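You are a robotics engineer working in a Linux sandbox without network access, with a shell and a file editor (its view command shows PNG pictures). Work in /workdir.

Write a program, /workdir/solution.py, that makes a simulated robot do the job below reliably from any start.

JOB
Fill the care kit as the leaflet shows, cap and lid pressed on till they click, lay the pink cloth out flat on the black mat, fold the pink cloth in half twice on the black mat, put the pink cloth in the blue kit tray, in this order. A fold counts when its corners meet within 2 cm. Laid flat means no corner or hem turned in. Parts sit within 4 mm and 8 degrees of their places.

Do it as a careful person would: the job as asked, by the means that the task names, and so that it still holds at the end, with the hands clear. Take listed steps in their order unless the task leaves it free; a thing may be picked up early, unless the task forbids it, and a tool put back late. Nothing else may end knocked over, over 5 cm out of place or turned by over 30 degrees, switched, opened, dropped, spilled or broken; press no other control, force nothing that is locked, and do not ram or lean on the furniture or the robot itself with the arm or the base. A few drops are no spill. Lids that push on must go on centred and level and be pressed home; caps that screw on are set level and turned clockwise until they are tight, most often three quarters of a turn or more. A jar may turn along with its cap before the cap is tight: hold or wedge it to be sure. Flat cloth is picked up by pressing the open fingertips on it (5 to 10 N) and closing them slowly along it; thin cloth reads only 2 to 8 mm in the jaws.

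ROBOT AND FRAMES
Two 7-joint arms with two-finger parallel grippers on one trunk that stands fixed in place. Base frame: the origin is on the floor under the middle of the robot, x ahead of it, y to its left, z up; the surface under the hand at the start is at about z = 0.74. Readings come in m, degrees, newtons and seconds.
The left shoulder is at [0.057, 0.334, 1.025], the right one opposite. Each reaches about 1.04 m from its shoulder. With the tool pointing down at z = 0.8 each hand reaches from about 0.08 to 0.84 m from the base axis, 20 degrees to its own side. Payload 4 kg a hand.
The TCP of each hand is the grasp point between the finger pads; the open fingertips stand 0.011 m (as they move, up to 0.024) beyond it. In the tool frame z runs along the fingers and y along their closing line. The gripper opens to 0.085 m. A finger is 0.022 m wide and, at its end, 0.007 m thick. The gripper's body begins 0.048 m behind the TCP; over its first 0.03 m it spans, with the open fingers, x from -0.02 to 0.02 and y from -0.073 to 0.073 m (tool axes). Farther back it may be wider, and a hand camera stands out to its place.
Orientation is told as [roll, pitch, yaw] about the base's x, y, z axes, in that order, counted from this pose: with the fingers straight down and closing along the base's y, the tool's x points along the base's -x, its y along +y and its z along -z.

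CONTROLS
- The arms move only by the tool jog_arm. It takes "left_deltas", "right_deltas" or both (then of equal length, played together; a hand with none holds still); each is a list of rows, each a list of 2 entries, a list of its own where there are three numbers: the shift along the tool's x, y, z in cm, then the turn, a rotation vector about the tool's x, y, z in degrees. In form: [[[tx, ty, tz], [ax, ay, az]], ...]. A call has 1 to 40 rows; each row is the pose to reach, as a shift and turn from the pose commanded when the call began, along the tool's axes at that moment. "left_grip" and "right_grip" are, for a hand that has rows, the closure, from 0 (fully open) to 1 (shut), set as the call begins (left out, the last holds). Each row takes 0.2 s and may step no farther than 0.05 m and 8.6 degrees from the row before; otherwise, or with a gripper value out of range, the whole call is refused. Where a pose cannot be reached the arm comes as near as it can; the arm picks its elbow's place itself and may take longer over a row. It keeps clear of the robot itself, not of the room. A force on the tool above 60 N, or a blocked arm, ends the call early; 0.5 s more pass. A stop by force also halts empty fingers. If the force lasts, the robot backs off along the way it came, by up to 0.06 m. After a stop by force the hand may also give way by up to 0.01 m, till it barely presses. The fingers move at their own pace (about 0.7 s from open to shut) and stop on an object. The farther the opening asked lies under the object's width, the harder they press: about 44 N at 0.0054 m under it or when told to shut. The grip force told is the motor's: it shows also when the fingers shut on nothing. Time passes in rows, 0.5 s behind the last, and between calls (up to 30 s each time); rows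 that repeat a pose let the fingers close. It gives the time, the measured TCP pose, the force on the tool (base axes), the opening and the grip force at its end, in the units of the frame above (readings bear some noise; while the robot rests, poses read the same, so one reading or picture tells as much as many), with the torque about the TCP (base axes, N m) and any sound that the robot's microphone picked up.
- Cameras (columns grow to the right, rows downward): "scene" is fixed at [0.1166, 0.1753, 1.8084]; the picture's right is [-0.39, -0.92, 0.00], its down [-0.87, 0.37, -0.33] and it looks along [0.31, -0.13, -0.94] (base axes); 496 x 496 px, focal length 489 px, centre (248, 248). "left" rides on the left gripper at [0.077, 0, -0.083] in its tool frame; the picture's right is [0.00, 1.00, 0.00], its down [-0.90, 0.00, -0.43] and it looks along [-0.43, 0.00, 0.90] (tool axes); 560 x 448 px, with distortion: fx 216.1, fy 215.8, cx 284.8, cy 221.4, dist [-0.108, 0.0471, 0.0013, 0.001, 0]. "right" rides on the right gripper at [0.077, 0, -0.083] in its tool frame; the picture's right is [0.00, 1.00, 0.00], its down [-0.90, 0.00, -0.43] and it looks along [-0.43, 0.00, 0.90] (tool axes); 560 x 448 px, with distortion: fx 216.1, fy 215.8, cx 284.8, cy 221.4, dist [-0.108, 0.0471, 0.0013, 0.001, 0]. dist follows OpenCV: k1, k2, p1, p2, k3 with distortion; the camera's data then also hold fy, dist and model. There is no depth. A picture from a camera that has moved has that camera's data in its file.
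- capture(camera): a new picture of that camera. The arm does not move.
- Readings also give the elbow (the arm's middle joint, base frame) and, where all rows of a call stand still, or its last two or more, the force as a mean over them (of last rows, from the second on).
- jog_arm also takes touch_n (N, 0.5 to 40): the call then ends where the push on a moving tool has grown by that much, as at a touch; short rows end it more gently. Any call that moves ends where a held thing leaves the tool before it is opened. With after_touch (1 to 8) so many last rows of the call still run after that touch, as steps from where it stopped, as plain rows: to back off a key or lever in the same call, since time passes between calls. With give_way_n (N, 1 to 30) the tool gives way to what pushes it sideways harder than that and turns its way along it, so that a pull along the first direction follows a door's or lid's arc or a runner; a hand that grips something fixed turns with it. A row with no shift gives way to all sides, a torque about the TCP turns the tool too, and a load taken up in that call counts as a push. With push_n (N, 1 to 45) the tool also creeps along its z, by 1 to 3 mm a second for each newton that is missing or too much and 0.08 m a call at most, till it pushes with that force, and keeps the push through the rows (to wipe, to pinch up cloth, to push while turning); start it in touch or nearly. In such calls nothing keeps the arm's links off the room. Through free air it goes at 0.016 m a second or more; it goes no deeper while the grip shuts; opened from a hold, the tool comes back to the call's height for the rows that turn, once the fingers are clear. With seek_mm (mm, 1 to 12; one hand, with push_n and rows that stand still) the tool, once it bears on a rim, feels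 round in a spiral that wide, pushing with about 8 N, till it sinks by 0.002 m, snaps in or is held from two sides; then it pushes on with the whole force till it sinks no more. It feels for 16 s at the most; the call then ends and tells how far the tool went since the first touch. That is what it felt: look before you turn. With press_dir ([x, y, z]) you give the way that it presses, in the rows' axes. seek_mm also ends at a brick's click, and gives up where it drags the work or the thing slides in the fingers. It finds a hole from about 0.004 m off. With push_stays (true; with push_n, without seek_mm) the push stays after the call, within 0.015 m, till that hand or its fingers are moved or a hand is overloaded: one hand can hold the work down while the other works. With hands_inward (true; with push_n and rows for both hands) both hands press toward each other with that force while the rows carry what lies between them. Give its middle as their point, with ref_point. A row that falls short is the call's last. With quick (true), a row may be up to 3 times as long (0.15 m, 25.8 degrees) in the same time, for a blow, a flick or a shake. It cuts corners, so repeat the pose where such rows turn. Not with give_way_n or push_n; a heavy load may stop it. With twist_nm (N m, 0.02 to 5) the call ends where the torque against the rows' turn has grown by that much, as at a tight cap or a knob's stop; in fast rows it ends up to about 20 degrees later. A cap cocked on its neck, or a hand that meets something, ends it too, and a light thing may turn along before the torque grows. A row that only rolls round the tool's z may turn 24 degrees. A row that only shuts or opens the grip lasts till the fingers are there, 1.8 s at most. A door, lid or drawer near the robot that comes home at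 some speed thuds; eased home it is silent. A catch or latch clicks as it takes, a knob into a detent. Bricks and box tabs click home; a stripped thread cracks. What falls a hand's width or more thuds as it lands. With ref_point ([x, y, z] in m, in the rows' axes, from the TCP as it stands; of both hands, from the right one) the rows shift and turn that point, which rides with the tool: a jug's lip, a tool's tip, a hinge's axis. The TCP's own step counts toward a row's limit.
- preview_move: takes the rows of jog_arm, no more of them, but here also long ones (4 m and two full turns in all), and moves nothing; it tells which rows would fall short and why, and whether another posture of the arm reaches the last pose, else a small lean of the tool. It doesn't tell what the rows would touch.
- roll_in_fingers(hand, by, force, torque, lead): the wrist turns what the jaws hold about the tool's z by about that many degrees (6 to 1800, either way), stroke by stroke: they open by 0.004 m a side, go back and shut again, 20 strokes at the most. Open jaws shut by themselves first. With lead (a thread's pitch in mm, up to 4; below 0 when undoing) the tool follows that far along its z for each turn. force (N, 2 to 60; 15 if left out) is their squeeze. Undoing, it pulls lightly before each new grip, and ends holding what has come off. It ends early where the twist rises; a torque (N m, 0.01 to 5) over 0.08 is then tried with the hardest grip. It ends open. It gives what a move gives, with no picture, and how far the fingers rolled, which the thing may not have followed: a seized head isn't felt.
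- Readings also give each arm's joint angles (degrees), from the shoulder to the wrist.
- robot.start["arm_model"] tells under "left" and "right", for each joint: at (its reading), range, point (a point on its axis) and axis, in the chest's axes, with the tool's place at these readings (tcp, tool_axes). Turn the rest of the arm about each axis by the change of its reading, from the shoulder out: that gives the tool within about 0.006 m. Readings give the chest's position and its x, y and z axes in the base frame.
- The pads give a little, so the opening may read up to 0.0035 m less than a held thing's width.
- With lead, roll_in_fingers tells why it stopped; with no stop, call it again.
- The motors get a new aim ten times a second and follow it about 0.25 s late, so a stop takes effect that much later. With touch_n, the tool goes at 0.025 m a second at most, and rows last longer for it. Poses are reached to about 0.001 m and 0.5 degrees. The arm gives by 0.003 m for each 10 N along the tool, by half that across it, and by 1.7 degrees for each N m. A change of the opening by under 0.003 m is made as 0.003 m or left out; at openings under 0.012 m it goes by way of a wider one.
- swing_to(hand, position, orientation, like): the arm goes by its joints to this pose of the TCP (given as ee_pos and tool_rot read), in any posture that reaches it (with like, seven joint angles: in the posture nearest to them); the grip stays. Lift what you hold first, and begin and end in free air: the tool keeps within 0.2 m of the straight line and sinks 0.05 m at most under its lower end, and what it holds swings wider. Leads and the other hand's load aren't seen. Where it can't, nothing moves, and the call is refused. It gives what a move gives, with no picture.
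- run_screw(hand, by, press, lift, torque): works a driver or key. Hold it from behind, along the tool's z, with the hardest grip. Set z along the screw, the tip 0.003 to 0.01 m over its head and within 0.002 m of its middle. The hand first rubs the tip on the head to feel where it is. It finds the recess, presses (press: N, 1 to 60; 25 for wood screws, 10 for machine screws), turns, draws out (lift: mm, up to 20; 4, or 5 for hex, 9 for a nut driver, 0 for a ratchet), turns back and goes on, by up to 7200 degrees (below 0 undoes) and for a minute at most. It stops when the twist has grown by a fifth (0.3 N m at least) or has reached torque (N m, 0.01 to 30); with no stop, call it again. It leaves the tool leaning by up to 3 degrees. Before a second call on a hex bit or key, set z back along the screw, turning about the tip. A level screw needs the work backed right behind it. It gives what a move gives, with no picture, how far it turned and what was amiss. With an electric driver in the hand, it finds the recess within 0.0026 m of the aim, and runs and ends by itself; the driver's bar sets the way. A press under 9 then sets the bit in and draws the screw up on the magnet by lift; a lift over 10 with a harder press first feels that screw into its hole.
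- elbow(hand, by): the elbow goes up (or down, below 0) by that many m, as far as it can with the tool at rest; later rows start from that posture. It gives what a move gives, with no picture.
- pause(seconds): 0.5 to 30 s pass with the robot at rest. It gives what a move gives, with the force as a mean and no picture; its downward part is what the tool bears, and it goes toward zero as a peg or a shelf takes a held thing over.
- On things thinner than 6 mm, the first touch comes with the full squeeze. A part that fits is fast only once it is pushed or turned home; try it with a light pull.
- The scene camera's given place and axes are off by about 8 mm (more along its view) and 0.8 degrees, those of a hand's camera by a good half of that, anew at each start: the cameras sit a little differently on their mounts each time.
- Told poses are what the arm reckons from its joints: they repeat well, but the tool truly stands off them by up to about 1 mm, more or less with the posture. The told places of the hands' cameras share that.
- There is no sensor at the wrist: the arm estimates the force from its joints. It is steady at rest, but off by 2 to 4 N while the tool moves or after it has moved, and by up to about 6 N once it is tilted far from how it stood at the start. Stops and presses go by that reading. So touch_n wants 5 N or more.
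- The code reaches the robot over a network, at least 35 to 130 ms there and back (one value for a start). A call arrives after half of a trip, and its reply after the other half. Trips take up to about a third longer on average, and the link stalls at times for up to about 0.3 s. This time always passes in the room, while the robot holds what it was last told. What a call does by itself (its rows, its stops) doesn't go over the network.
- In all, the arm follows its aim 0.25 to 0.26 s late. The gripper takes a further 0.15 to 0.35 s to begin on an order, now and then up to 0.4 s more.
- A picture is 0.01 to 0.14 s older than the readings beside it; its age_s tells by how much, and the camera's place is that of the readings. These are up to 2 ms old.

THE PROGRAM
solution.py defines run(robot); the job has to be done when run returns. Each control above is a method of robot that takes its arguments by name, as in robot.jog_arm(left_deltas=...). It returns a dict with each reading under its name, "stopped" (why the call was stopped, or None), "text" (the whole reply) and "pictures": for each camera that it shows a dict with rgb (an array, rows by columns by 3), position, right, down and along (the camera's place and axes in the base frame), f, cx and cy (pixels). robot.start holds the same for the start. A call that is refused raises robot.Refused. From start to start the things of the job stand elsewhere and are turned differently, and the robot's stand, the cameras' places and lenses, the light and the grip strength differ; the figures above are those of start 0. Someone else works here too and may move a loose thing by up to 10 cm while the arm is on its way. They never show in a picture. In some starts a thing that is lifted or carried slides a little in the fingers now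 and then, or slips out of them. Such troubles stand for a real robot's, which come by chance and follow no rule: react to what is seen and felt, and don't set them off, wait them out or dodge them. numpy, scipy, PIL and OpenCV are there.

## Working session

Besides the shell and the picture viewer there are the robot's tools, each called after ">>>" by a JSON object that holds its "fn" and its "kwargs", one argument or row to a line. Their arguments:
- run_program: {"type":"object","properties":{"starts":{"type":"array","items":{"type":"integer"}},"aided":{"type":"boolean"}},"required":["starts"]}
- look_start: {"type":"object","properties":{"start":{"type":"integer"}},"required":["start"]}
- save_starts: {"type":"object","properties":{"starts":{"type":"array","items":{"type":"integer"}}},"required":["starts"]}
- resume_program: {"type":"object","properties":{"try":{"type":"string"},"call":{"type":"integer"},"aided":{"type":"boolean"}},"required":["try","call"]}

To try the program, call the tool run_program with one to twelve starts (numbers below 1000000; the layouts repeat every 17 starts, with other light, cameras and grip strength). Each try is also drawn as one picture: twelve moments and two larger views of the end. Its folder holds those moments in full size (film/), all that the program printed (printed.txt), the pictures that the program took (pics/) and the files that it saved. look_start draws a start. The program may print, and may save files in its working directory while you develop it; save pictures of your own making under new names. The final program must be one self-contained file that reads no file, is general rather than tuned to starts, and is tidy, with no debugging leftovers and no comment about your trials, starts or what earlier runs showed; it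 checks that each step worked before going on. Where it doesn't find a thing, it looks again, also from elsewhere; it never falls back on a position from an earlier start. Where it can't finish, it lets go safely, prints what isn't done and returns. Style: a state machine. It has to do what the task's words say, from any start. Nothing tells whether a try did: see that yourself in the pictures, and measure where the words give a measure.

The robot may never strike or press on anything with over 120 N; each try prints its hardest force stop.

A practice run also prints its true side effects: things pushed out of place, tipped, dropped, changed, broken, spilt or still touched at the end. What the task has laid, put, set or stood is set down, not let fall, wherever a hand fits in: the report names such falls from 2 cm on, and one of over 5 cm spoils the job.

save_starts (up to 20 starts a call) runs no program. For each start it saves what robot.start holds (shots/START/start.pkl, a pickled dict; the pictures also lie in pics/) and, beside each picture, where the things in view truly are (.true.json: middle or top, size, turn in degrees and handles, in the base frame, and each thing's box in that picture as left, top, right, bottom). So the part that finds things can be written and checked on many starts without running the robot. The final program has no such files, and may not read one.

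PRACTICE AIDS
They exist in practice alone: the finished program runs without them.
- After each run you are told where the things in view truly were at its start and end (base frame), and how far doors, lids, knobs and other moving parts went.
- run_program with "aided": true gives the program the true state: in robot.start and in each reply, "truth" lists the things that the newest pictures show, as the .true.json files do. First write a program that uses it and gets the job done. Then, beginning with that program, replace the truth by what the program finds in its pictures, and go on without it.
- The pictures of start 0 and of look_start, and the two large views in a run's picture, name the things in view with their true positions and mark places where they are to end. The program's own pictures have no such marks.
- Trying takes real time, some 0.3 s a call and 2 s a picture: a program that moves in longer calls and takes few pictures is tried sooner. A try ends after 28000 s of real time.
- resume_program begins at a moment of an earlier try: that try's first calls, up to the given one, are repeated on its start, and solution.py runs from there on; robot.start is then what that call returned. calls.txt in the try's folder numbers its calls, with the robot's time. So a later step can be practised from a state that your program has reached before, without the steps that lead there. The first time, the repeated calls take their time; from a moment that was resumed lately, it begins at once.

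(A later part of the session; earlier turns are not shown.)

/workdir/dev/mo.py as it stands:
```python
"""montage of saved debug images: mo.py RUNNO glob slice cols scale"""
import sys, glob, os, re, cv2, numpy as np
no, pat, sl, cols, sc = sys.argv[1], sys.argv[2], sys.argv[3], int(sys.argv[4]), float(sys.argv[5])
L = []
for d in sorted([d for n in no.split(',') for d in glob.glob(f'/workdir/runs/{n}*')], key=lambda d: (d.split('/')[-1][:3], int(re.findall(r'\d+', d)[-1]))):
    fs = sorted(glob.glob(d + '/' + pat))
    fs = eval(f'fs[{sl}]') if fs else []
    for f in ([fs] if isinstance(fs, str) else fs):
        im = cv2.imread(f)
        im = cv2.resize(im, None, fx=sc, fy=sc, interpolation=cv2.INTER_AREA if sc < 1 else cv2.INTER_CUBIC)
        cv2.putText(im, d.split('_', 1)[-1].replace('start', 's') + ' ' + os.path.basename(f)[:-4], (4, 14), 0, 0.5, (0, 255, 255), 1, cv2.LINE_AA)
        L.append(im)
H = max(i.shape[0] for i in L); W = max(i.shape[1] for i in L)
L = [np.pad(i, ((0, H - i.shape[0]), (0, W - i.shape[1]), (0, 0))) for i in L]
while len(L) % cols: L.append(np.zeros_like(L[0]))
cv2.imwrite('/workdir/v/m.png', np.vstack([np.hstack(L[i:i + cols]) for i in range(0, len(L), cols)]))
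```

>>> {"fn": "run_program", "kwargs": {
  "starts": [2,3,6,7,12,16],
  "aided": true
}}

```text
start 2: the program crashed; ended at 41 s after 16 calls; force stops 0; side effects: none; picture: runs/008_start2/film.png
truly, at the start (base frame, m): blue mist bottle middle [0.28, -0.267, 0.784], turned -163.0 degrees; red dust blower middle [0.71, -0.289, 0.784], turned 144.0 degrees; silver polish tin middle [0.548, -0.338, 0.755], turned -1.0 degrees; brown dropper bottle middle [0.396, -0.37, 0.774], turned 179.0 degrees; green swab tube middle [0.798, -0.334, 0.773], turned 42.0 degrees; yellow port brush middle [0.572, -0.26, 0.77], turned -81.0 degrees; orange pump cap middle [0.325, -0.25, 0.754], turned 180.0 degrees; purple tin lid middle [0.44, -0.256, 0.745], turned -171.0 degrees; pink cloth middle [0.828, 0.313, 0.758], its own corners [[0.852, 0.198, 0.759], [0.85, 0.307, 0.741], [0.872, 0.452, 0.741], [0.739, 0.273, 0.741]], 33% lying open; black mat top [0.482, 0.23, 0.74], turned -90.0 degrees; kit case top [0.522, -0.11, 0.744], turned -90.0 degrees; blue kit tray middle [0.475, -0.11, 0.752], turned -90.0 degrees; pocketed middle frame middle [0.497, -0.525, 0.756], turned -90.0 degrees; care kit leaflet middle [0.796, -0.019, 0.873], turned -93.0 degrees; wide parts rest middle [0.497, -0.575, 0.746], turned -90.0 degrees
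truly, at the end (base frame, m): blue mist bottle middle [0.28, -0.267, 0.784], turned -163.0 degrees; red dust blower middle [0.71, -0.289, 0.784], turned 144.0 degrees; silver polish tin middle [0.548, -0.338, 0.755], turned -1.0 degrees; brown dropper bottle middle [0.396, -0.37, 0.774], turned 179.0 degrees; green swab tube middle [0.798, -0.334, 0.773], turned 42.0 degrees; yellow port brush middle [0.572, -0.26, 0.77], turned -81.0 degrees; orange pump cap middle [0.325, -0.25, 0.754], turned 180.0 degrees; purple tin lid middle [0.44, -0.256, 0.745], turned -171.0 degrees; pink cloth middle [0.828, 0.312, 0.758], its own corners [[0.852, 0.198, 0.759], [0.85, 0.307, 0.741], [0.87, 0.453, 0.741], [0.751, 0.266, 0.741]], 33% lying open; black mat top [0.482, 0.23, 0.74], turned -90.0 degrees; kit case top [0.522, -0.11, 0.744], turned -90.0 degrees; pocketed middle frame middle [0.497, -0.525, 0.756], turned -90.0 degrees; wide parts rest middle [0.497, -0.575, 0.746], turned -90.0 degrees; blue kit tray middle [0.475, -0.11, 0.752], turned -90.0 degrees; copper backed screen middle [0.497, -0.625, 0.754], turned -90.0 degrees
Traceback (most recent call last):
  File "solution.py", line 462, in run
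    flatten(b, M, 5)
    ~~~~~~~^^^^^^^^^
  File "solution.py", line 446, in flatten
    v = min(V, key=lambda v: min(corner_cost(v), 6) - np.linalg.norm(v['p'] - cen) / 0.05)
ValueError: min() iterable argument is empty

start 3: the program ran to its end; ended at 243 s after 103 calls; force stops 0; side effects: none; picture: runs/008_start3/film.png
truly, at the start (base frame, m): blue mist bottle middle [0.835, -0.209, 0.784], turned 68.0 degrees; red dust blower middle [0.511, -0.242, 0.784], turned 96.0 degrees; silver polish tin middle [0.466, -0.376, 0.755], turned 104.0 degrees; brown dropper bottle middle [0.673, -0.3, 0.774], turned -28.0 degrees; green swab tube middle [0.73, -0.399, 0.773], turned 77.0 degrees; yellow port brush middle [0.748, -0.28, 0.77], turned -160.0 degrees; orange pump cap middle [0.724, -0.223, 0.754], turned -98.0 degrees; purple tin lid middle [0.425, -0.245, 0.745], turned 171.0 degrees; pink cloth middle [0.874, 0.356, 0.759], its own corners [[0.921, 0.249, 0.772], [0.9, 0.357, 0.741], [0.894, 0.495, 0.741], [0.794, 0.322, 0.741]], 32% lying open; black mat top [0.582, 0.28, 0.74], turned -90.0 degrees; kit case top [0.622, -0.06, 0.744], turned -90.0 degrees; blue kit tray middle [0.575, -0.06, 0.752], turned -90.0 degrees; pocketed middle frame middle [0.597, -0.475, 0.756], turned -90.0 degrees; wide parts rest middle [0.597, -0.525, 0.746], turned -90.0 degrees
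truly, at the end (base frame, m): blue mist bottle middle [0.835, -0.209, 0.784], turned 68.0 degrees; red dust blower middle [0.511, -0.242, 0.784], turned 96.0 degrees; silver polish tin middle [0.466, -0.376, 0.755], turned 104.0 degrees; brown dropper bottle middle [0.673, -0.3, 0.774], turned -28.0 degrees; green swab tube middle [0.73, -0.399, 0.773], turned 77.0 degrees; yellow port brush middle [0.748, -0.28, 0.77], turned -160.0 degrees; orange pump cap middle [0.724, -0.223, 0.754], turned -98.0 degrees; purple tin lid middle [0.425, -0.245, 0.745], turned 171.0 degrees; pink cloth middle [0.515, 0.265, 0.747], its own corners [[0.38, 0.144, 0.751], [0.584, 0.137, 0.754], [0.675, 0.38, 0.741], [0.388, 0.403, 0.751]], 76% lying open; black mat top [0.582, 0.28, 0.74], turned -90.0 degrees; kit case top [0.622, -0.06, 0.744], turned -90.0 degrees; pocketed middle frame middle [0.597, -0.475, 0.756], turned -90.0 degrees; wide parts rest middle [0.597, -0.525, 0.746], turned -90.0 degrees; copper backed screen middle [0.597, -0.575, 0.754], turned -90.0 degrees; blue kit tray middle [0.575, -0.06, 0.752], turned -90.0 degrees; black loudspeaker middle [0.555, -0.661, 0.756], turned -90.0 degrees

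start 6: the program ran to its end; ended at 241 s after 100 calls; force stops 0; side effects: none; picture: runs/008_start6/film.png
truly, at the start (base frame, m): blue mist bottle middle [0.586, -0.287, 0.784], turned 28.0 degrees; red dust blower middle [0.652, -0.44, 0.784], turned -96.0 degrees; silver polish tin middle [0.735, -0.428, 0.755], turned 74.0 degrees; brown dropper bottle middle [0.643, -0.256, 0.774], turned -45.0 degrees; green swab tube middle [0.421, -0.387, 0.773], turned 37.0 degrees; yellow port brush middle [0.515, -0.356, 0.77], turned 163.0 degrees; orange pump cap middle [0.465, -0.431, 0.754], turned -83.0 degrees; purple tin lid middle [0.457, -0.255, 0.745], turned 7.0 degrees; pink cloth middle [0.96, 0.333, 0.761], its own corners [[1.028, 0.234, 0.753], [0.98, 0.332, 0.74], [0.984, 0.478, 0.742], [0.868, 0.281, 0.741]], 32% lying open; black mat top [0.582, 0.23, 0.74], turned -90.0 degrees; kit case top [0.622, -0.11, 0.744], turned -90.0 degrees; pocketed middle frame middle [0.597, -0.525, 0.756], turned -90.0 degrees; blue kit tray middle [0.575, -0.11, 0.752], turned -90.0 degrees; wide parts rest middle [0.597, -0.575, 0.746], turned -90.0 degrees; copper backed screen middle [0.597, -0.625, 0.754], turned -90.0 degrees; care kit leaflet middle [0.884, -0.18, 0.873], turned -93.0 degrees
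truly, at the end (base frame, m): blue mist bottle middle [0.586, -0.287, 0.784], turned 28.0 degrees; red dust blower middle [0.652, -0.44, 0.784], turned -96.0 degrees; silver polish tin middle [0.735, -0.428, 0.755], turned 74.0 degrees; brown dropper bottle middle [0.643, -0.256, 0.774], turned -45.0 degrees; green swab tube middle [0.421, -0.387, 0.773], turned 37.0 degrees; yellow port brush middle [0.515, -0.356, 0.77], turned 163.0 degrees; orange pump cap middle [0.465, -0.431, 0.754], turned -83.0 degrees; purple tin lid middle [0.457, -0.255, 0.745], turned 7.0 degrees; pink cloth middle [0.675, 0.253, 0.748], its own corners [[0.65, 0.441, 0.745], [0.608, 0.237, 0.744], [0.711, 0.063, 0.744], [0.591, 0.281, 0.741]], 35% lying open; black mat top [0.582, 0.23, 0.74], turned -90.0 degrees; kit case top [0.622, -0.11, 0.744], turned -90.0 degrees; pocketed middle frame middle [0.597, -0.525, 0.756], turned -90.0 degrees; blue kit tray middle [0.575, -0.11, 0.752], turned -90.0 degrees; wide parts rest middle [0.597, -0.575, 0.746], turned -90.0 degrees; copper backed screen middle [0.597, -0.625, 0.754], turned -90.0 degrees

start 7: the program ran to its end; ended at 199 s after 88 calls; force stops 0; side effects: none; picture: runs/008_start7/film.png
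truly, at the start (base frame, m): blue mist bottle middle [0.324, -0.234, 0.784], turned 68.0 degrees; red dust blower middle [0.413, -0.37, 0.784], turned -85.0 degrees; silver polish tin middle [0.631, -0.389, 0.755], turned -41.0 degrees; brown dropper bottle middle [0.426, -0.211, 0.774], turned -167.0 degrees; green swab tube middle [0.523, -0.308, 0.773], turned 111.0 degrees; yellow port brush middle [0.483, -0.362, 0.77], turned 118.0 degrees; orange pump cap middle [0.473, -0.301, 0.754], turned 45.0 degrees; purple tin lid middle [0.547, -0.244, 0.745], turned 81.0 degrees; pink cloth middle [0.862, 0.345, 0.761], its own corners [[0.897, 0.233, 0.752], [0.886, 0.343, 0.741], [0.912, 0.476, 0.741], [0.768, 0.304, 0.741]], 31% lying open; black mat top [0.482, 0.28, 0.74], turned -90.0 degrees; kit case top [0.522, -0.06, 0.744], turned -90.0 degrees; blue kit tray middle [0.475, -0.06, 0.752], turned -90.0 degrees; pocketed middle frame middle [0.497, -0.475, 0.756], turned -90.0 degrees; care kit leaflet middle [0.788, -0.079, 0.873], turned -89.0 degrees; wide parts rest middle [0.497, -0.525, 0.746], turned -90.0 degrees; copper backed screen middle [0.497, -0.575, 0.754], turned -90.0 degrees
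truly, at the end (base frame, m): blue mist bottle middle [0.324, -0.234, 0.784], turned 68.0 degrees; red dust blower middle [0.413, -0.37, 0.784], turned -85.0 degrees; silver polish tin middle [0.631, -0.389, 0.755], turned -41.0 degrees; brown dropper bottle middle [0.426, -0.211, 0.774], turned -167.0 degrees; green swab tube middle [0.523, -0.308, 0.773], turned 111.0 degrees; yellow port brush middle [0.483, -0.362, 0.77], turned 118.0 degrees; orange pump cap middle [0.473, -0.301, 0.754], turned 45.0 degrees; purple tin lid middle [0.547, -0.244, 0.745], turned 81.0 degrees; pink cloth middle [0.531, 0.242, 0.746], its own corners [[0.511, 0.175, 0.741], [0.638, 0.41, 0.751], [0.363, 0.33, 0.741], [0.497, 0.151, 0.741]], 64% lying open; black mat top [0.482, 0.28, 0.74], turned -90.0 degrees; kit case top [0.522, -0.06, 0.744], turned -90.0 degrees; pocketed middle frame middle [0.497, -0.475, 0.756], turned -90.0 degrees; wide parts rest middle [0.497, -0.525, 0.746], turned -90.0 degrees; copper backed screen middle [0.497, -0.575, 0.754], turned -90.0 degrees; blue kit tray middle [0.475, -0.06, 0.752], turned -90.0 degrees; black loudspeaker middle [0.455, -0.661, 0.756], turned -90.0 degrees

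start 12: the program crashed; ended at 40 s after 16 calls; force stops 0; side effects: none; picture: runs/008_start12/film.png
truly, at the start (base frame, m): blue mist bottle middle [0.566, -0.272, 0.784], turned -126.0 degrees; red dust blower middle [0.46, -0.328, 0.784], turned 35.0 degrees; silver polish tin middle [0.444, -0.408, 0.755], turned 92.0 degrees; brown dropper bottle middle [0.299, -0.151, 0.774], turned -7.0 degrees; green swab tube middle [0.317, -0.41, 0.773], turned -74.0 degrees; yellow port brush middle [0.734, -0.315, 0.77], turned -111.0 degrees; orange pump cap middle [0.662, -0.205, 0.754], turned -152.0 degrees; purple tin lid middle [0.599, -0.349, 0.745], turned -19.0 degrees; pink cloth middle [0.851, 0.3, 0.76], its own corners [[0.894, 0.207, 0.777], [0.865, 0.294, 0.741], [0.86, 0.417, 0.741], [0.784, 0.211, 0.741]], 31% lying open; black mat top [0.482, 0.23, 0.74], turned -90.0 degrees; kit case top [0.522, -0.11, 0.744], turned -90.0 degrees; blue kit tray middle [0.475, -0.11, 0.752], turned -90.0 degrees; care kit leaflet middle [0.809, -0.058, 0.873], turned -93.0 degrees; pocketed middle frame middle [0.497, -0.525, 0.756], turned -90.0 degrees
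truly, at the end (base frame, m): blue mist bottle middle [0.566, -0.272, 0.784], turned -126.0 degrees; red dust blower middle [0.46, -0.328, 0.784], turned 35.0 degrees; silver polish tin middle [0.444, -0.408, 0.755], turned 92.0 degrees; brown dropper bottle middle [0.299, -0.151, 0.774], turned -7.0 degrees; green swab tube middle [0.317, -0.41, 0.773], turned -74.0 degrees; yellow port brush middle [0.734, -0.315, 0.77], turned -111.0 degrees; orange pump cap middle [0.662, -0.205, 0.754], turned -152.0 degrees; purple tin lid middle [0.599, -0.349, 0.745], turned -19.0 degrees; pink cloth middle [0.85, 0.298, 0.76], its own corners [[0.896, 0.207, 0.777], [0.865, 0.294, 0.741], [0.85, 0.421, 0.741], [0.783, 0.21, 0.741]], 31% lying open; black mat top [0.482, 0.23, 0.74], turned -90.0 degrees; kit case top [0.522, -0.11, 0.744], turned -90.0 degrees; pocketed middle frame middle [0.497, -0.525, 0.756], turned -90.0 degrees; wide parts rest middle [0.497, -0.575, 0.746], turned -90.0 degrees; blue kit tray middle [0.475, -0.11, 0.752], turned -90.0 degrees; copper backed screen middle [0.497, -0.625, 0.754], turned -90.0 degrees
Traceback (most recent call last):
  File "solution.py", line 462, in run
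    flatten(b, M, 5)
    ~~~~~~~^^^^^^^^^
  File "solution.py", line 415, in flatten
    P, V, C = look(b, M, f'r{k}', 0.42, 8, 0.0, 0.27)
              ~~~~^^^^^^^^^^^^^^^^^^^^^^^^^^^^^^^^^^^
  File "solution.py", line 266, in look
    P, im = cloth_outline(sh, centre, half); V = vertices(P)
                                                 ~~~~~~~~^^^
  File "solution.py", line 228, in vertices
    n = len(P); out = []
TypeError: object of type 'NoneType' has no len()

start 16: the program ran to its end; ended at 255 s after 100 calls; force stops 0; side effects: none; picture: runs/008_start16/film.png
truly, at the start (base frame, m): blue mist bottle middle [0.272, -0.573, 0.784], turned 11.0 degrees; red dust blower middle [0.515, -0.448, 0.784], turned 177.0 degrees; silver polish tin middle [0.275, -0.458, 0.755], turned -63.0 degrees; brown dropper bottle middle [0.399, -0.407, 0.774], turned 155.0 degrees; green swab tube middle [0.582, -0.399, 0.773], turned -68.0 degrees; yellow port brush middle [0.44, -0.506, 0.77], turned -65.0 degrees; orange pump cap middle [0.391, -0.458, 0.754], turned -70.0 degrees; purple tin lid middle [0.362, -0.528, 0.745], turned 7.0 degrees; pink cloth middle [0.716, 0.1, 0.761], its own corners [[0.788, 0.025, 0.748], [0.738, 0.111, 0.743], [0.696, 0.21, 0.741], [0.672, 0.021, 0.742]], 29% lying open; black mat top [0.432, 0.08, 0.74], turned -90.0 degrees; kit case top [0.472, -0.26, 0.744], turned -90.0 degrees; blue kit tray middle [0.425, -0.26, 0.752], turned -90.0 degrees; pocketed middle frame middle [0.447, -0.675, 0.756], turned -90.0 degrees; care kit leaflet middle [0.731, -0.249, 0.873], turned -84.0 degrees; wide parts rest middle [0.447, -0.725, 0.746], turned -90.0 degrees
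truly, at the end (base frame, m): blue mist bottle middle [0.272, -0.573, 0.784], turned 11.0 degrees; red dust blower middle [0.515, -0.448, 0.784], turned 177.0 degrees; silver polish tin middle [0.275, -0.458, 0.755], turned -63.0 degrees; brown dropper bottle middle [0.399, -0.407, 0.774], turned 155.0 degrees; green swab tube middle [0.582, -0.399, 0.773], turned -68.0 degrees; yellow port brush middle [0.44, -0.506, 0.77], turned -65.0 degrees; orange pump cap middle [0.391, -0.458, 0.754], turned -70.0 degrees; purple tin lid middle [0.362, -0.528, 0.745], turned 7.0 degrees; pink cloth middle [0.459, 0.081, 0.747], its own corners [[0.57, -0.055, 0.75], [0.283, 0.001, 0.741], [0.438, 0.007, 0.741], [0.545, 0.204, 0.76]], 56% lying open; black mat top [0.432, 0.08, 0.74], turned -90.0 degrees; kit case top [0.472, -0.26, 0.744], turned -90.0 degrees; blue kit tray middle [0.425, -0.26, 0.752], turned -90.0 degrees; care kit leaflet middle [0.731, -0.249, 0.873], turned -84.0 degrees; pocketed middle frame middle [0.447, -0.675, 0.756], turned -90.0 degrees
```

```bash
cd /workdir; python3 dev/mo.py 008 'dbg*r[0-9].png' : 6 0.6; for s in 2 3 6 7 12 16; do echo == $s; grep -h -e 'taut at' -e '!!' -e MISS -e ^ONE -e ^TWO -e FLAT -e area runs/008_start$s/log.txt | cut -c1-110 | sed -e 's/(array.*//' -e 's/\(\.[0-9][0-9][0-9]\)[0-9]*/\1/g' | tr '\n' ';'; echo; done
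```

```text
== 2
  area 0.027;  area 1.569e-05;
== 3
  area 0.027;  area 0.027;TWO 8.082 0.269 ;  taut at 0.267;  area 0.061;TWO 6.163 0.245 ;MISSED False True;  area 0.061;TWO 4.087 0.290 ;  taut at 0.281;  area 0.059;TWO 2.787 0.257 ;  taut at 0.254;  area 0.073;TWO 6.333 0.261 ;  taut at 0.241;  area 0.063;
== 6
  area 0.029;  area 0.035;TWO 5.128 0.377 ;  taut at 0.375;  area 0.043;TWO 5.351 0.420 ;  taut at 0.379;  area 0.033;TWO 4.816 0.292 ;  taut at 0.276;  area 0.028;ONE ;  area 0.037;TWO 6.282 0.349 ;  taut at 0.321;  area 0.030;
== 7
  area 0.027;  area 0.028;ONE ;  area 0.038;TWO 5.007 0.179 ;MISSED True False;  area 0.036;ONE ;  area 0.040;TWO 3.574 0.278 ;  taut at 0.315;  area 0.058;TWO 8.099 0.331 ;MISSED False True;  area 0.058;
== 12
  area 0.026;
== 16
  area 0.025;  area 0.029;TWO 5.231 0.287 ;MISSED True False;  area 0.030;TWO 6.518 0.270 ;  taut at 0.324;  area 0.036;TWO 5.826 0.228 ;  taut at 0.263;  area 0.047;TWO 8.031 0.351 ;MISSED True False;  area 0.048;TWO 6.500 0.289 ;  taut at 0.257;  area 0.049;
```

View /workdir/v/m.png

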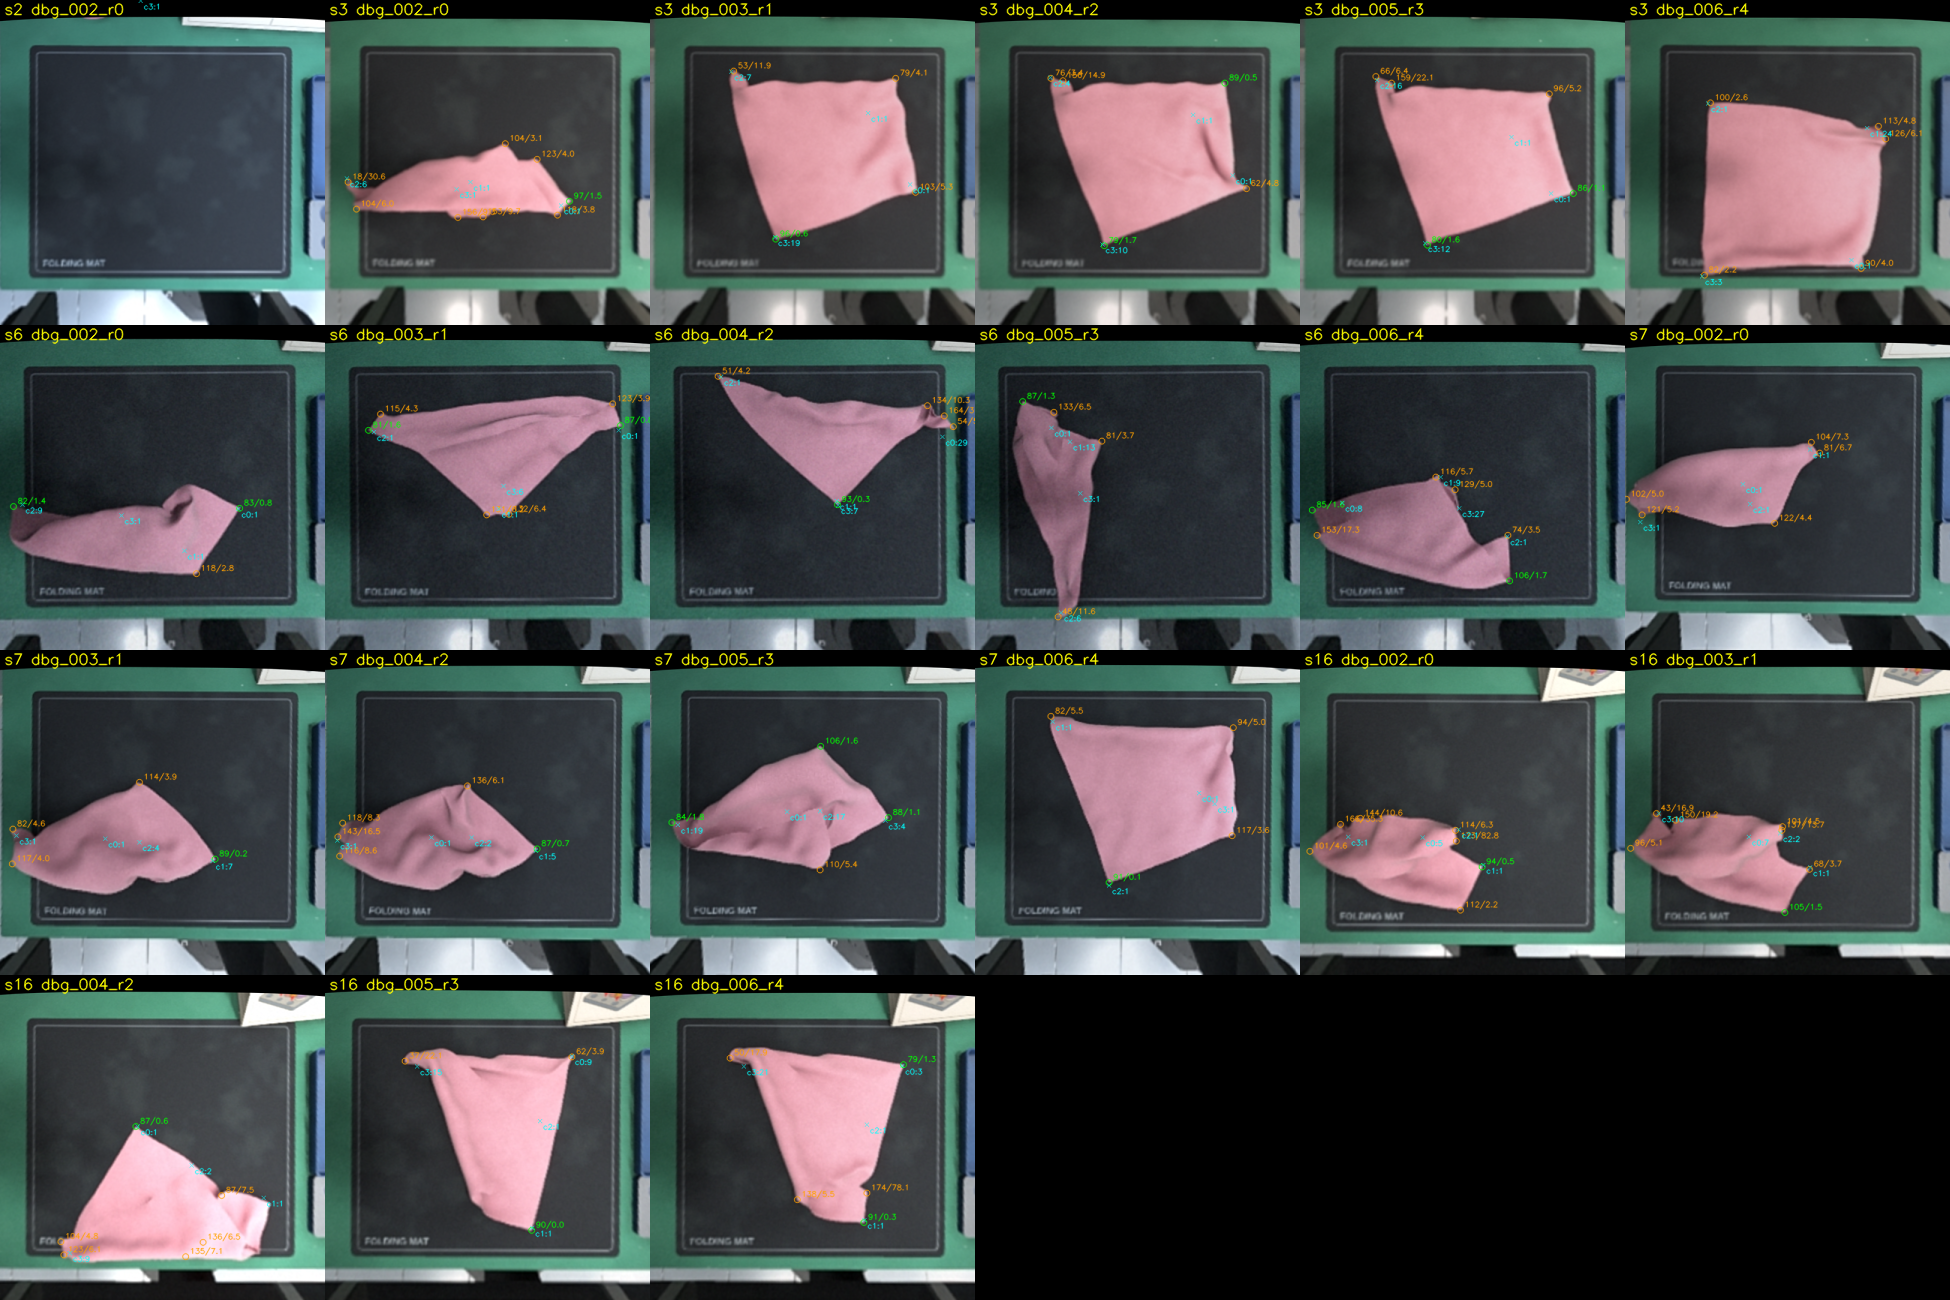

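```bash
cd /workdir; ls; ls dev runs; wc -l dev/*.py
```

```text
dev
pics
runs
shots
solution.py
start0
v
dev:
exp1.py
exp2.py
exp3.py
lib0.py
lib1.py
mm.py
mo.py
mont.py
vis1.py

runs:
002_start6
003_start7
004_start7
005_start0
005_start11
005_start16
005_start3
005_start4
005_start7
006_start0
006_start11
006_start16
006_start3
006_start4
006_start7
007_start3
008_start12
008_start16
008_start2
008_start3
008_start6
008_start7
   75 dev/exp1.py
   24 dev/exp2.py
  126 dev/exp3.py
   71 dev/lib0.py
  173 dev/lib1.py
   17 dev/mm.py
   16 dev/mo.py
   23 dev/mont.py
   88 dev/vis1.py
  613 total
```

```bash
cd /workdir; cat dev/lib1.py dev/vis1.py
```

```text
import math, pickle, time, os
import numpy as np
import cv2
from scipy.spatial.transform import Rotation as Rot

_log = open('log.txt', 'a', buffering=1) if not os.environ.get('OFFLINE') else None
say = print
def print(*a):
    say(*a, file=_log)
DOWN = np.diag([-1.0, 1.0, -1.0])
TZ = 0.74
HANDS = ('left', 'right')
def rot(roll=0, pitch=0, yaw=0):
    return Rot.from_euler('xyz', [roll, pitch, yaw], degrees=True).as_matrix() @ DOWN
def unit(v): v = np.asarray(v, float); return v / np.linalg.norm(v)
def ang(v): return math.degrees(math.atan2(v[1], v[0]))
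def dirv(a): return np.array([math.cos(math.radians(a)), math.sin(math.radians(a)), 0.0])
def wrap(a): return (a + 180) % 360 - 180
def clo(w): return float(np.clip(1 - w / 0.085, 0, 1))
def P3(xy, z): return np.array([xy[0], xy[1], z], float)

def rodr(a, t):
    K = np.array([[0, -a[2], a[1]], [a[2], 0, -a[0]], [-a[1], a[0], 0]])
    return np.eye(3) + math.sin(t) * K + (1 - math.cos(t)) * K @ K

class Chain:
    def __init__(s, m, chest):
        s.at = np.radians(m['at']); s.lim = np.radians(m['range'])
        s.pt = np.array(m['point']) + chest; s.ax = np.array([unit(a) for a in m['axis']])
        s.tcp = np.array(m['tcp']) + chest; s.R = np.array(m['tool_axes']).T
        s.shoulder = np.array([s.pt[0][0], s.pt[0][1], s.pt[1][2]])
    def fk(s, q):
        R = np.eye(3); t = np.zeros(3); pts = []; axs = []
        for i in range(7):
            pts.append(R @ s.pt[i] + t); axs.append(R @ s.ax[i])
            Q = rodr(s.ax[i], q[i] - s.at[i])
            t = t + R @ (s.pt[i] - Q @ s.pt[i]); R = R @ Q
        return R @ s.tcp + t, R @ s.R, np.array(pts), np.array(axs)
    def ik(s, p, R, q, pull=0.0, n=40):
        q = np.array(q, float)
        for _ in range(n):
            a, A, pts, axs = s.fk(q)
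            e = np.r_[p - a, 0.3 * Rot.from_matrix(R @ A.T).as_rotvec()]
            J = np.vstack([np.cross(axs, a - pts).T, 0.3 * axs.T])
            Ji = J.T @ np.linalg.inv(J @ J.T + 1e-4 * np.eye(6))
            d = Ji @ e
            if pull:
                g = np.zeros(7); g[2] = -q[2] * pull
                d += g - Ji @ (J @ g)
            d *= min(1, 0.35 / (np.abs(d).max() + 1e-9))
            q = np.clip(q + d, s.lim[:, 0] + 0.03, s.lim[:, 1] - 0.03)
            if np.abs(d).max() < 1e-3: break
        a, A, _, _ = s.fk(q)
        return q, np.linalg.norm(np.r_[p - a, 0.3 * Rot.from_matrix(R @ A.T).as_rotvec()])
    def seed(s, p, yaw):
        az = ang(p - s.shoulder)
        up1 = np.sign(s.ax[0][2]); up7 = np.sign(s.ax[6][2])
        return np.radians([up1 * az, 25, 0, 90, 0, 65, up7 * wrap(yaw - az - 180)])

class Pose:
    """tip position + heading (unwrapped), pitch, roll"""
    def __init__(s, p, yaw=180.0, pitch=0.0, roll=0.0):
        s.p = np.array(p, float); s.a = np.array([roll, pitch, yaw], float)
    @property
    def R(s): return rot(*s.a)
    def mix(s, o, t):
        a = s.a + (o.a - s.a) * t
        return Pose(s.p + (o.p - s.p) * t, a[2], a[1], a[0])
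    def at(s, p): return Pose(p, s.a[2], s.a[1], s.a[0])
    def by(s, d): return s.at(s.p + np.asarray(d, float))

def tip_pose(tip, yaw, pitch=0, roll=0, beyond=0.024):
    return Pose(np.asarray(tip, float) - rot(roll, pitch, yaw)[:, 2] * beyond, yaw, pitch, roll)

class Bot:
    def __init__(s, robot):
        s.r = robot; s.last = robot.start; s.n = 0; s.t0 = time.time()
        am = robot.start.get('arm_model') or pickle.load(open('/workdir/shots/0/start.pkl', 'rb'))['arm_model']
        s.chain = {h: Chain(am[h], np.array(robot.start['chest position'])) for h in HANDS}
        s.cmd = {}
        for h in HANDS:
            s.cmd[h] = s.meas(h, 180 + s.az(h, np.array(s.last[h + '_ee_pos'])))
    def az(s, h, p): return ang(np.asarray(p)[:2] - s.chain[h].shoulder[:2])
    def head(s, h, p, yaw):
        m = 180 + s.az(h, p)
        return m + wrap(yaw - m)
    def meas(s, h, near=None):
        r = s.last[h + '_tool_rot']
        near = s.cmd[h].a[2] if near is None else near
        return Pose(s.last[h + '_ee_pos'], near + wrap(r[2] - near), r[1], r[0])
    def rows(s, h, poses):
        p0, R0 = s.cmd[h].p, s.cmd[h].R
        return [[(R0.T @ (q.p - p0) * 100).tolist(), Rot.from_matrix(R0.T @ q.R).as_rotvec(degrees=True).tolist()] for q in poses]
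    def play(s, paths, grips=None, **kw):
        n = len(next(iter(paths.values())))
        for i in range(0, n, 40):
            a = {h + '_deltas': s.rows(h, P[i:i + 40]) for h, P in paths.items()}
            if grips and i == 0:
                a.update({h + '_grip': g for h, g in grips.items()})
            s.last = s.r.jog_arm(**a, **kw)
            for h, P in paths.items():
                s.cmd[h] = P[i:i + 40][-1]
                m = s.meas(h)
                if s.last['stopped'] or np.linalg.norm(m.p - s.cmd[h].p) > 0.006 or 'push_n' in kw or 'out of reach' in s.last['text']:
                    s.cmd[h] = m
            if 'out of reach' in s.last['text']: print('   !!', s.notes())
            if s.last['stopped']: break
        return s.last
    def notes(s):
        return ' '.join(l for l in s.last['text'].split('\n') if not l.startswith(('left_', 'right_', 'time_s', 'chest', 'left joints', 'right joints')))
    def path(s, ways, step=0.045, turn=8.0):
        cur = {h: s.cmd[h] for h in ways}; out = {h: [] for h in ways}
        ways = {h: w if isinstance(w, list) else [w] for h, w in ways.items()}
        for k in range(len(next(iter(ways.values())))):
            n = 1
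            for h in ways:
                b = ways[h][k]
                n = max(n, math.ceil(np.linalg.norm(b.p - cur[h].p) / step - 1e-6), math.ceil(np.linalg.norm(b.a - cur[h].a) / turn - 1e-6))
            for h in ways:
                out[h] += [cur[h].mix(ways[h][k], j / n) for j in range(1, n + 1)]; cur[h] = ways[h][k]
        return out
    def go(s, step=0.045, turn=8.0, grips=None, opts={}, **ways):
        return s.play(s.path(ways, step, turn), grips, **opts)
    def move(s, h, w, step=0.045, grip=None, **kw):
        return s.play(s.path({h: w}, step), None if grip is None else {h: grip}, **kw)
    def swing(s, h, q):
        c = s.chain[h]
        j, e = c.ik(q.p, q.R, c.seed(q.p, q.a[2]), pull=0.3)
        s.last = s.r.swing_to(hand=h, position=q.p.tolist(), orientation=[q.a[0], q.a[1], wrap(q.a[2])], like=np.degrees(j).tolist())
        s.cmd[h] = q
        print('  swing', h, np.degrees(j).round(), round(e, 4), s.brief(h))
    def cap(s, cam, name=None):
        r = s.r.capture(camera=cam)
        p = r['pictures'][cam]
        s.n += 1
        if 'truth' in r: s.last = dict(s.last, truth=r['truth'])
        pickle.dump((p, r.get('truth')), open(f'cap_{s.n:03d}_{name or cam}.pkl', 'wb'))
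        return p
    def brief(s, h):
        r = s.last
        return f"t={r['time_s']} wall={time.time()-s.t0:.0f} p={r[h+'_ee_pos']} rot={r[h+'_tool_rot']} F={r[h+'_force']} w={r[h+'_gripper_width']} gf={r[h+'_gripper_force']} q={np.round(r[h+'_joint angles'])} " + s.notes()[:90]
    def truth(s, name):
        for x in s.last['truth']:
            if x['name'] == name: return x
    def cloth(s, tag=''):
        t = s.truth('pink cloth')
        if t is None:
            s.cap('scene'); t = s.truth('pink cloth')
        print('  CLOTH', tag, t['own_corners'], 'top', t['top_z'], 'open', t['lies_open'], 't', s.last['time_s'])
        return np.array(t['own_corners'])
    def lean(s, h, tip, yaw, least=0, up=0.06):
        """smallest pitch that reaches tip"""
        sg = 1 if abs(wrap(yaw - s.az(h, tip))) > 90 else -1
        for t in range(least, 66, 3):
            ok = True
            for dz in (0, up):
                w = tip + [0, 0, dz] - rot(0, sg * t, yaw)[:, 2] * 0.334
                ok &= np.linalg.norm(w - s.chain[h].shoulder) < 0.715
            if ok: break
        return sg * t
    def pinch(s, h, xy, yaw, pitch, w=0.04, push=7, high=0.07):
        tip = P3(xy, TZ)
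        low = 0.011 * abs(math.sin(math.radians(pitch)))
        q = tip_pose(tip + [0, 0, low], yaw, pitch)
        s.move(h, [q.by([0, 0, high]), q.by([0, 0, 0.008])], grip=clo(w))
        s.move(h, q.by([0, 0, -0.015]), step=0.004, touch_n=5); print('  touch', s.brief(h))
        d = (q.R.T @ [0, 0, -1.0]).tolist()
        s.play({h: [s.cmd[h]] * 3}, push_n=push, press_dir=d); print('  push', s.brief(h))
        s.play({h: [s.cmd[h]] * 6}, {h: 1.0}, push_n=push, press_dir=d); print('  shut', s.brief(h))
        s.move(h, s.cmd[h].by([0, 0, 0.01]))
    def view(s, h, xy, height=0.42, yaw=180, pitch=8):
        R = rot(0, pitch, yaw)
        return Pose(P3(xy, TZ + height) - R @ [0.077, 0, -0.083], yaw, pitch)

class Shot:
    def __init__(s, p):
        s.rgb = p['rgb']; s.o = np.array(p['position'], float)
        A = np.array([p['right'], p['down'], p['along']], float).T
        u, _, vt = np.linalg.svd(A); s.A = u @ vt
        s.fx = p['f']; s.fy = p.get('fy', p['f']); s.c = np.array([p['cx'], p['cy']])
        s.k = np.array(p.get('dist', np.zeros(5)), float)
    def project(s, P):
        X = (np.asarray(P, float) - s.o) @ s.A
        z = np.maximum(X[..., 2], 1e-3); x = X[..., 0] / z; y = X[..., 1] / z
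        r2 = np.minimum(x * x + y * y, 6.0); k = s.k
        g = 1 + r2 * (k[0] + r2 * (k[1] + r2 * k[4]))
        return np.stack([s.fx * (x * g + 2 * k[2] * x * y + k[3] * (r2 + 2 * x * x)) + s.c[0],
                         s.fy * (y * g + k[2] * (r2 + 2 * y * y) + 2 * k[3] * x * y) + s.c[1]], -1) - 0.5
    def ortho(s, centre, half, z=TZ, res=0.001, img=None):
        n = int(round(half / res)); a = (n - np.arange(2 * n + 1)) * res
        G = np.stack(np.broadcast_arrays(centre[0] + a[:, None], centre[1] + a[None, :], z), -1)
        uv = s.project(G).astype(np.float32)
        return cv2.remap(s.rgb if img is None else img, uv[..., 0], uv[..., 1], cv2.INTER_CUBIC)

def pinkness(rgb):
    f = cv2.GaussianBlur(rgb.astype(np.float32), (0, 0), 1.0)
    return (0.65 * f[..., 0] + 0.35 * f[..., 2] - f[..., 1]) , f

def cloth_outline(shot, centre, half=0.3):
    im = shot.ortho(centre, half)
    p, f = pinkness(im)
    core = (p > 12) & (p > 0.12 * f[..., 0]) & (f[..., 2] > 0.85 * f[..., 1]) & (f[..., 0] > f[..., 2]) & (f[..., 1] > 0.35 * f[..., 0])
    core = cv2.morphologyEx(core.astype(np.uint8), cv2.MORPH_OPEN, np.ones((3, 3), np.uint8))
    n, lab, st, _ = cv2.connectedComponentsWithStats(core)
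    if n < 2: return None, im
    m = (lab == 1 + np.argmax(st[1:, 4])).astype(np.uint8)
    red = f[..., 0]
    inner = cv2.erode(m, np.ones((7, 7), np.uint8)).astype(np.float32); outer = 1 - cv2.dilate(m, np.ones((7, 7), np.uint8)).astype(np.float32)
    bl = lambda a: cv2.GaussianBlur(a, (0, 0), 4)
    hi = bl(red * inner) / (bl(inner) + 1e-9); lo = bl(red * outer) / (bl(outer) + 1e-9)
    band = (inner + outer) == 0
    m = ((inner > 0) | (band & np.where(hi > lo + 25, red > (hi + lo) / 2, m > 0))).astype(np.uint8)
    c = max(cv2.findContours(m, cv2.RETR_EXTERNAL, cv2.CHAIN_APPROX_NONE)[0], key=cv2.contourArea)[:, 0].astype(float)
    P = np.stack([centre[0] + half - c[:, 1] * 0.001, centre[1] + half - c[:, 0] * 0.001], 1)
    from scipy.ndimage import gaussian_filter1d
    P = gaussian_filter1d(P, 1.0, axis=0, mode='wrap')
    if cv2.contourArea(P.astype(np.float32), True) < 0: P = P[::-1]
    d = np.r_[0, np.cumsum(np.linalg.norm(np.diff(np.vstack([P, P[:1]]), axis=0), axis=1))]
    t = np.arange(0, d[-1], 0.001); Q = np.vstack([P, P[:1]])
    return np.stack([np.interp(t, d, Q[:, 0]), np.interp(t, d, Q[:, 1])], 1), im

def fit_line(P):
    m = P.mean(0); u = np.linalg.svd(P - m, full_matrices=False)[2][0]
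    if u @ (P[-1] - P[0]) < 0: u = -u
    return m, u, np.abs((P - m) @ [-u[1], u[0]]).max()

def vertices(P):
    n = len(P); out = []
    a = np.roll(P, 14, 0) - P; b = np.roll(P, -14, 0) - P
    turn = 180 - np.degrees(np.arctan2(b[:, 0] * a[:, 1] - b[:, 1] * a[:, 0], (a * b).sum(1))) % 360
    for i in range(n):
        if turn[i] < 35 or turn[i] < turn[(i + np.arange(-12, 13)) % n].max(): continue
        L = [fit_line(P[(i + sg * np.arange(5, 28)) % n]) for sg in (1, -1)]
        (m1, u1, e1), (m2, u2, e2) = L
        an = math.degrees(math.atan2(u1[0] * u2[1] - u1[1] * u2[0], u1 @ u2)) % 360
        X = m1 + u1 * np.linalg.lstsq(np.array([u1, -u2]).T, m2 - m1, rcond=None)[0][0]
        blunt = np.linalg.norm(P[(i + np.arange(-6, 7)) % n] - X, axis=1).min()
        runs = []
        for sg, (m, u, e) in zip((1, -1), L):
            k = 28
            while k < min(300, n // 2) and fit_line(P[(i + sg * np.arange(5, k + 6)) % n])[2] < 0.0015 + 0.00001 * k: k += 6
            runs.append(k * 0.001)
        out.append(dict(i=i, p=X if blunt < 0.006 else P[i], u=(u1, u2), angle=an, blunt=blunt, bend=max(e1, e2), runs=runs))
    return out

def corner_cost(v):
    return abs(v['angle'] - 90) / 10 + max(0, v['blunt'] - 0.0015) / 0.001 + max(0, v['bend'] - 0.0006) / 0.0007 + max(0, 0.06 - min(v['runs'])) / 0.04

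def draw(im, centre, half, P, V, C=None, picks=()):
    im = np.ascontiguousarray(im[:, :, ::-1])
    px = lambda p: (int(round((centre[1] + half - p[1]) * 1000)), int(round((centre[0] + half - p[0]) * 1000)))
    for v in V:
        good = corner_cost(v) < 2
        cv2.circle(im, px(v['p']), 5, (0, 255, 0) if good else (0, 160, 255), 1, cv2.LINE_AA)
        cv2.putText(im, f"{v['angle']:.0f}/{corner_cost(v):.1f}", np.add(px(v['p']), (7, -5)).tolist(), 0, 0.42, (0, 255, 0) if good else (0, 160, 255), 1, cv2.LINE_AA)
    if C is not None:
        for k, c in enumerate(C):
            cv2.drawMarker(im, px(c), (255, 255, 0), cv2.MARKER_TILTED_CROSS, 7)
            cv2.putText(im, f"c{k}:{(c[2]-TZ)*1000:.0f}", np.add(px(c), (5, 14)).tolist(), 0, 0.42, (255, 255, 0), 1, cv2.LINE_AA)
    for p in picks: cv2.circle(im, px(p), 4, (0, 0, 255), -1)
    return im
```

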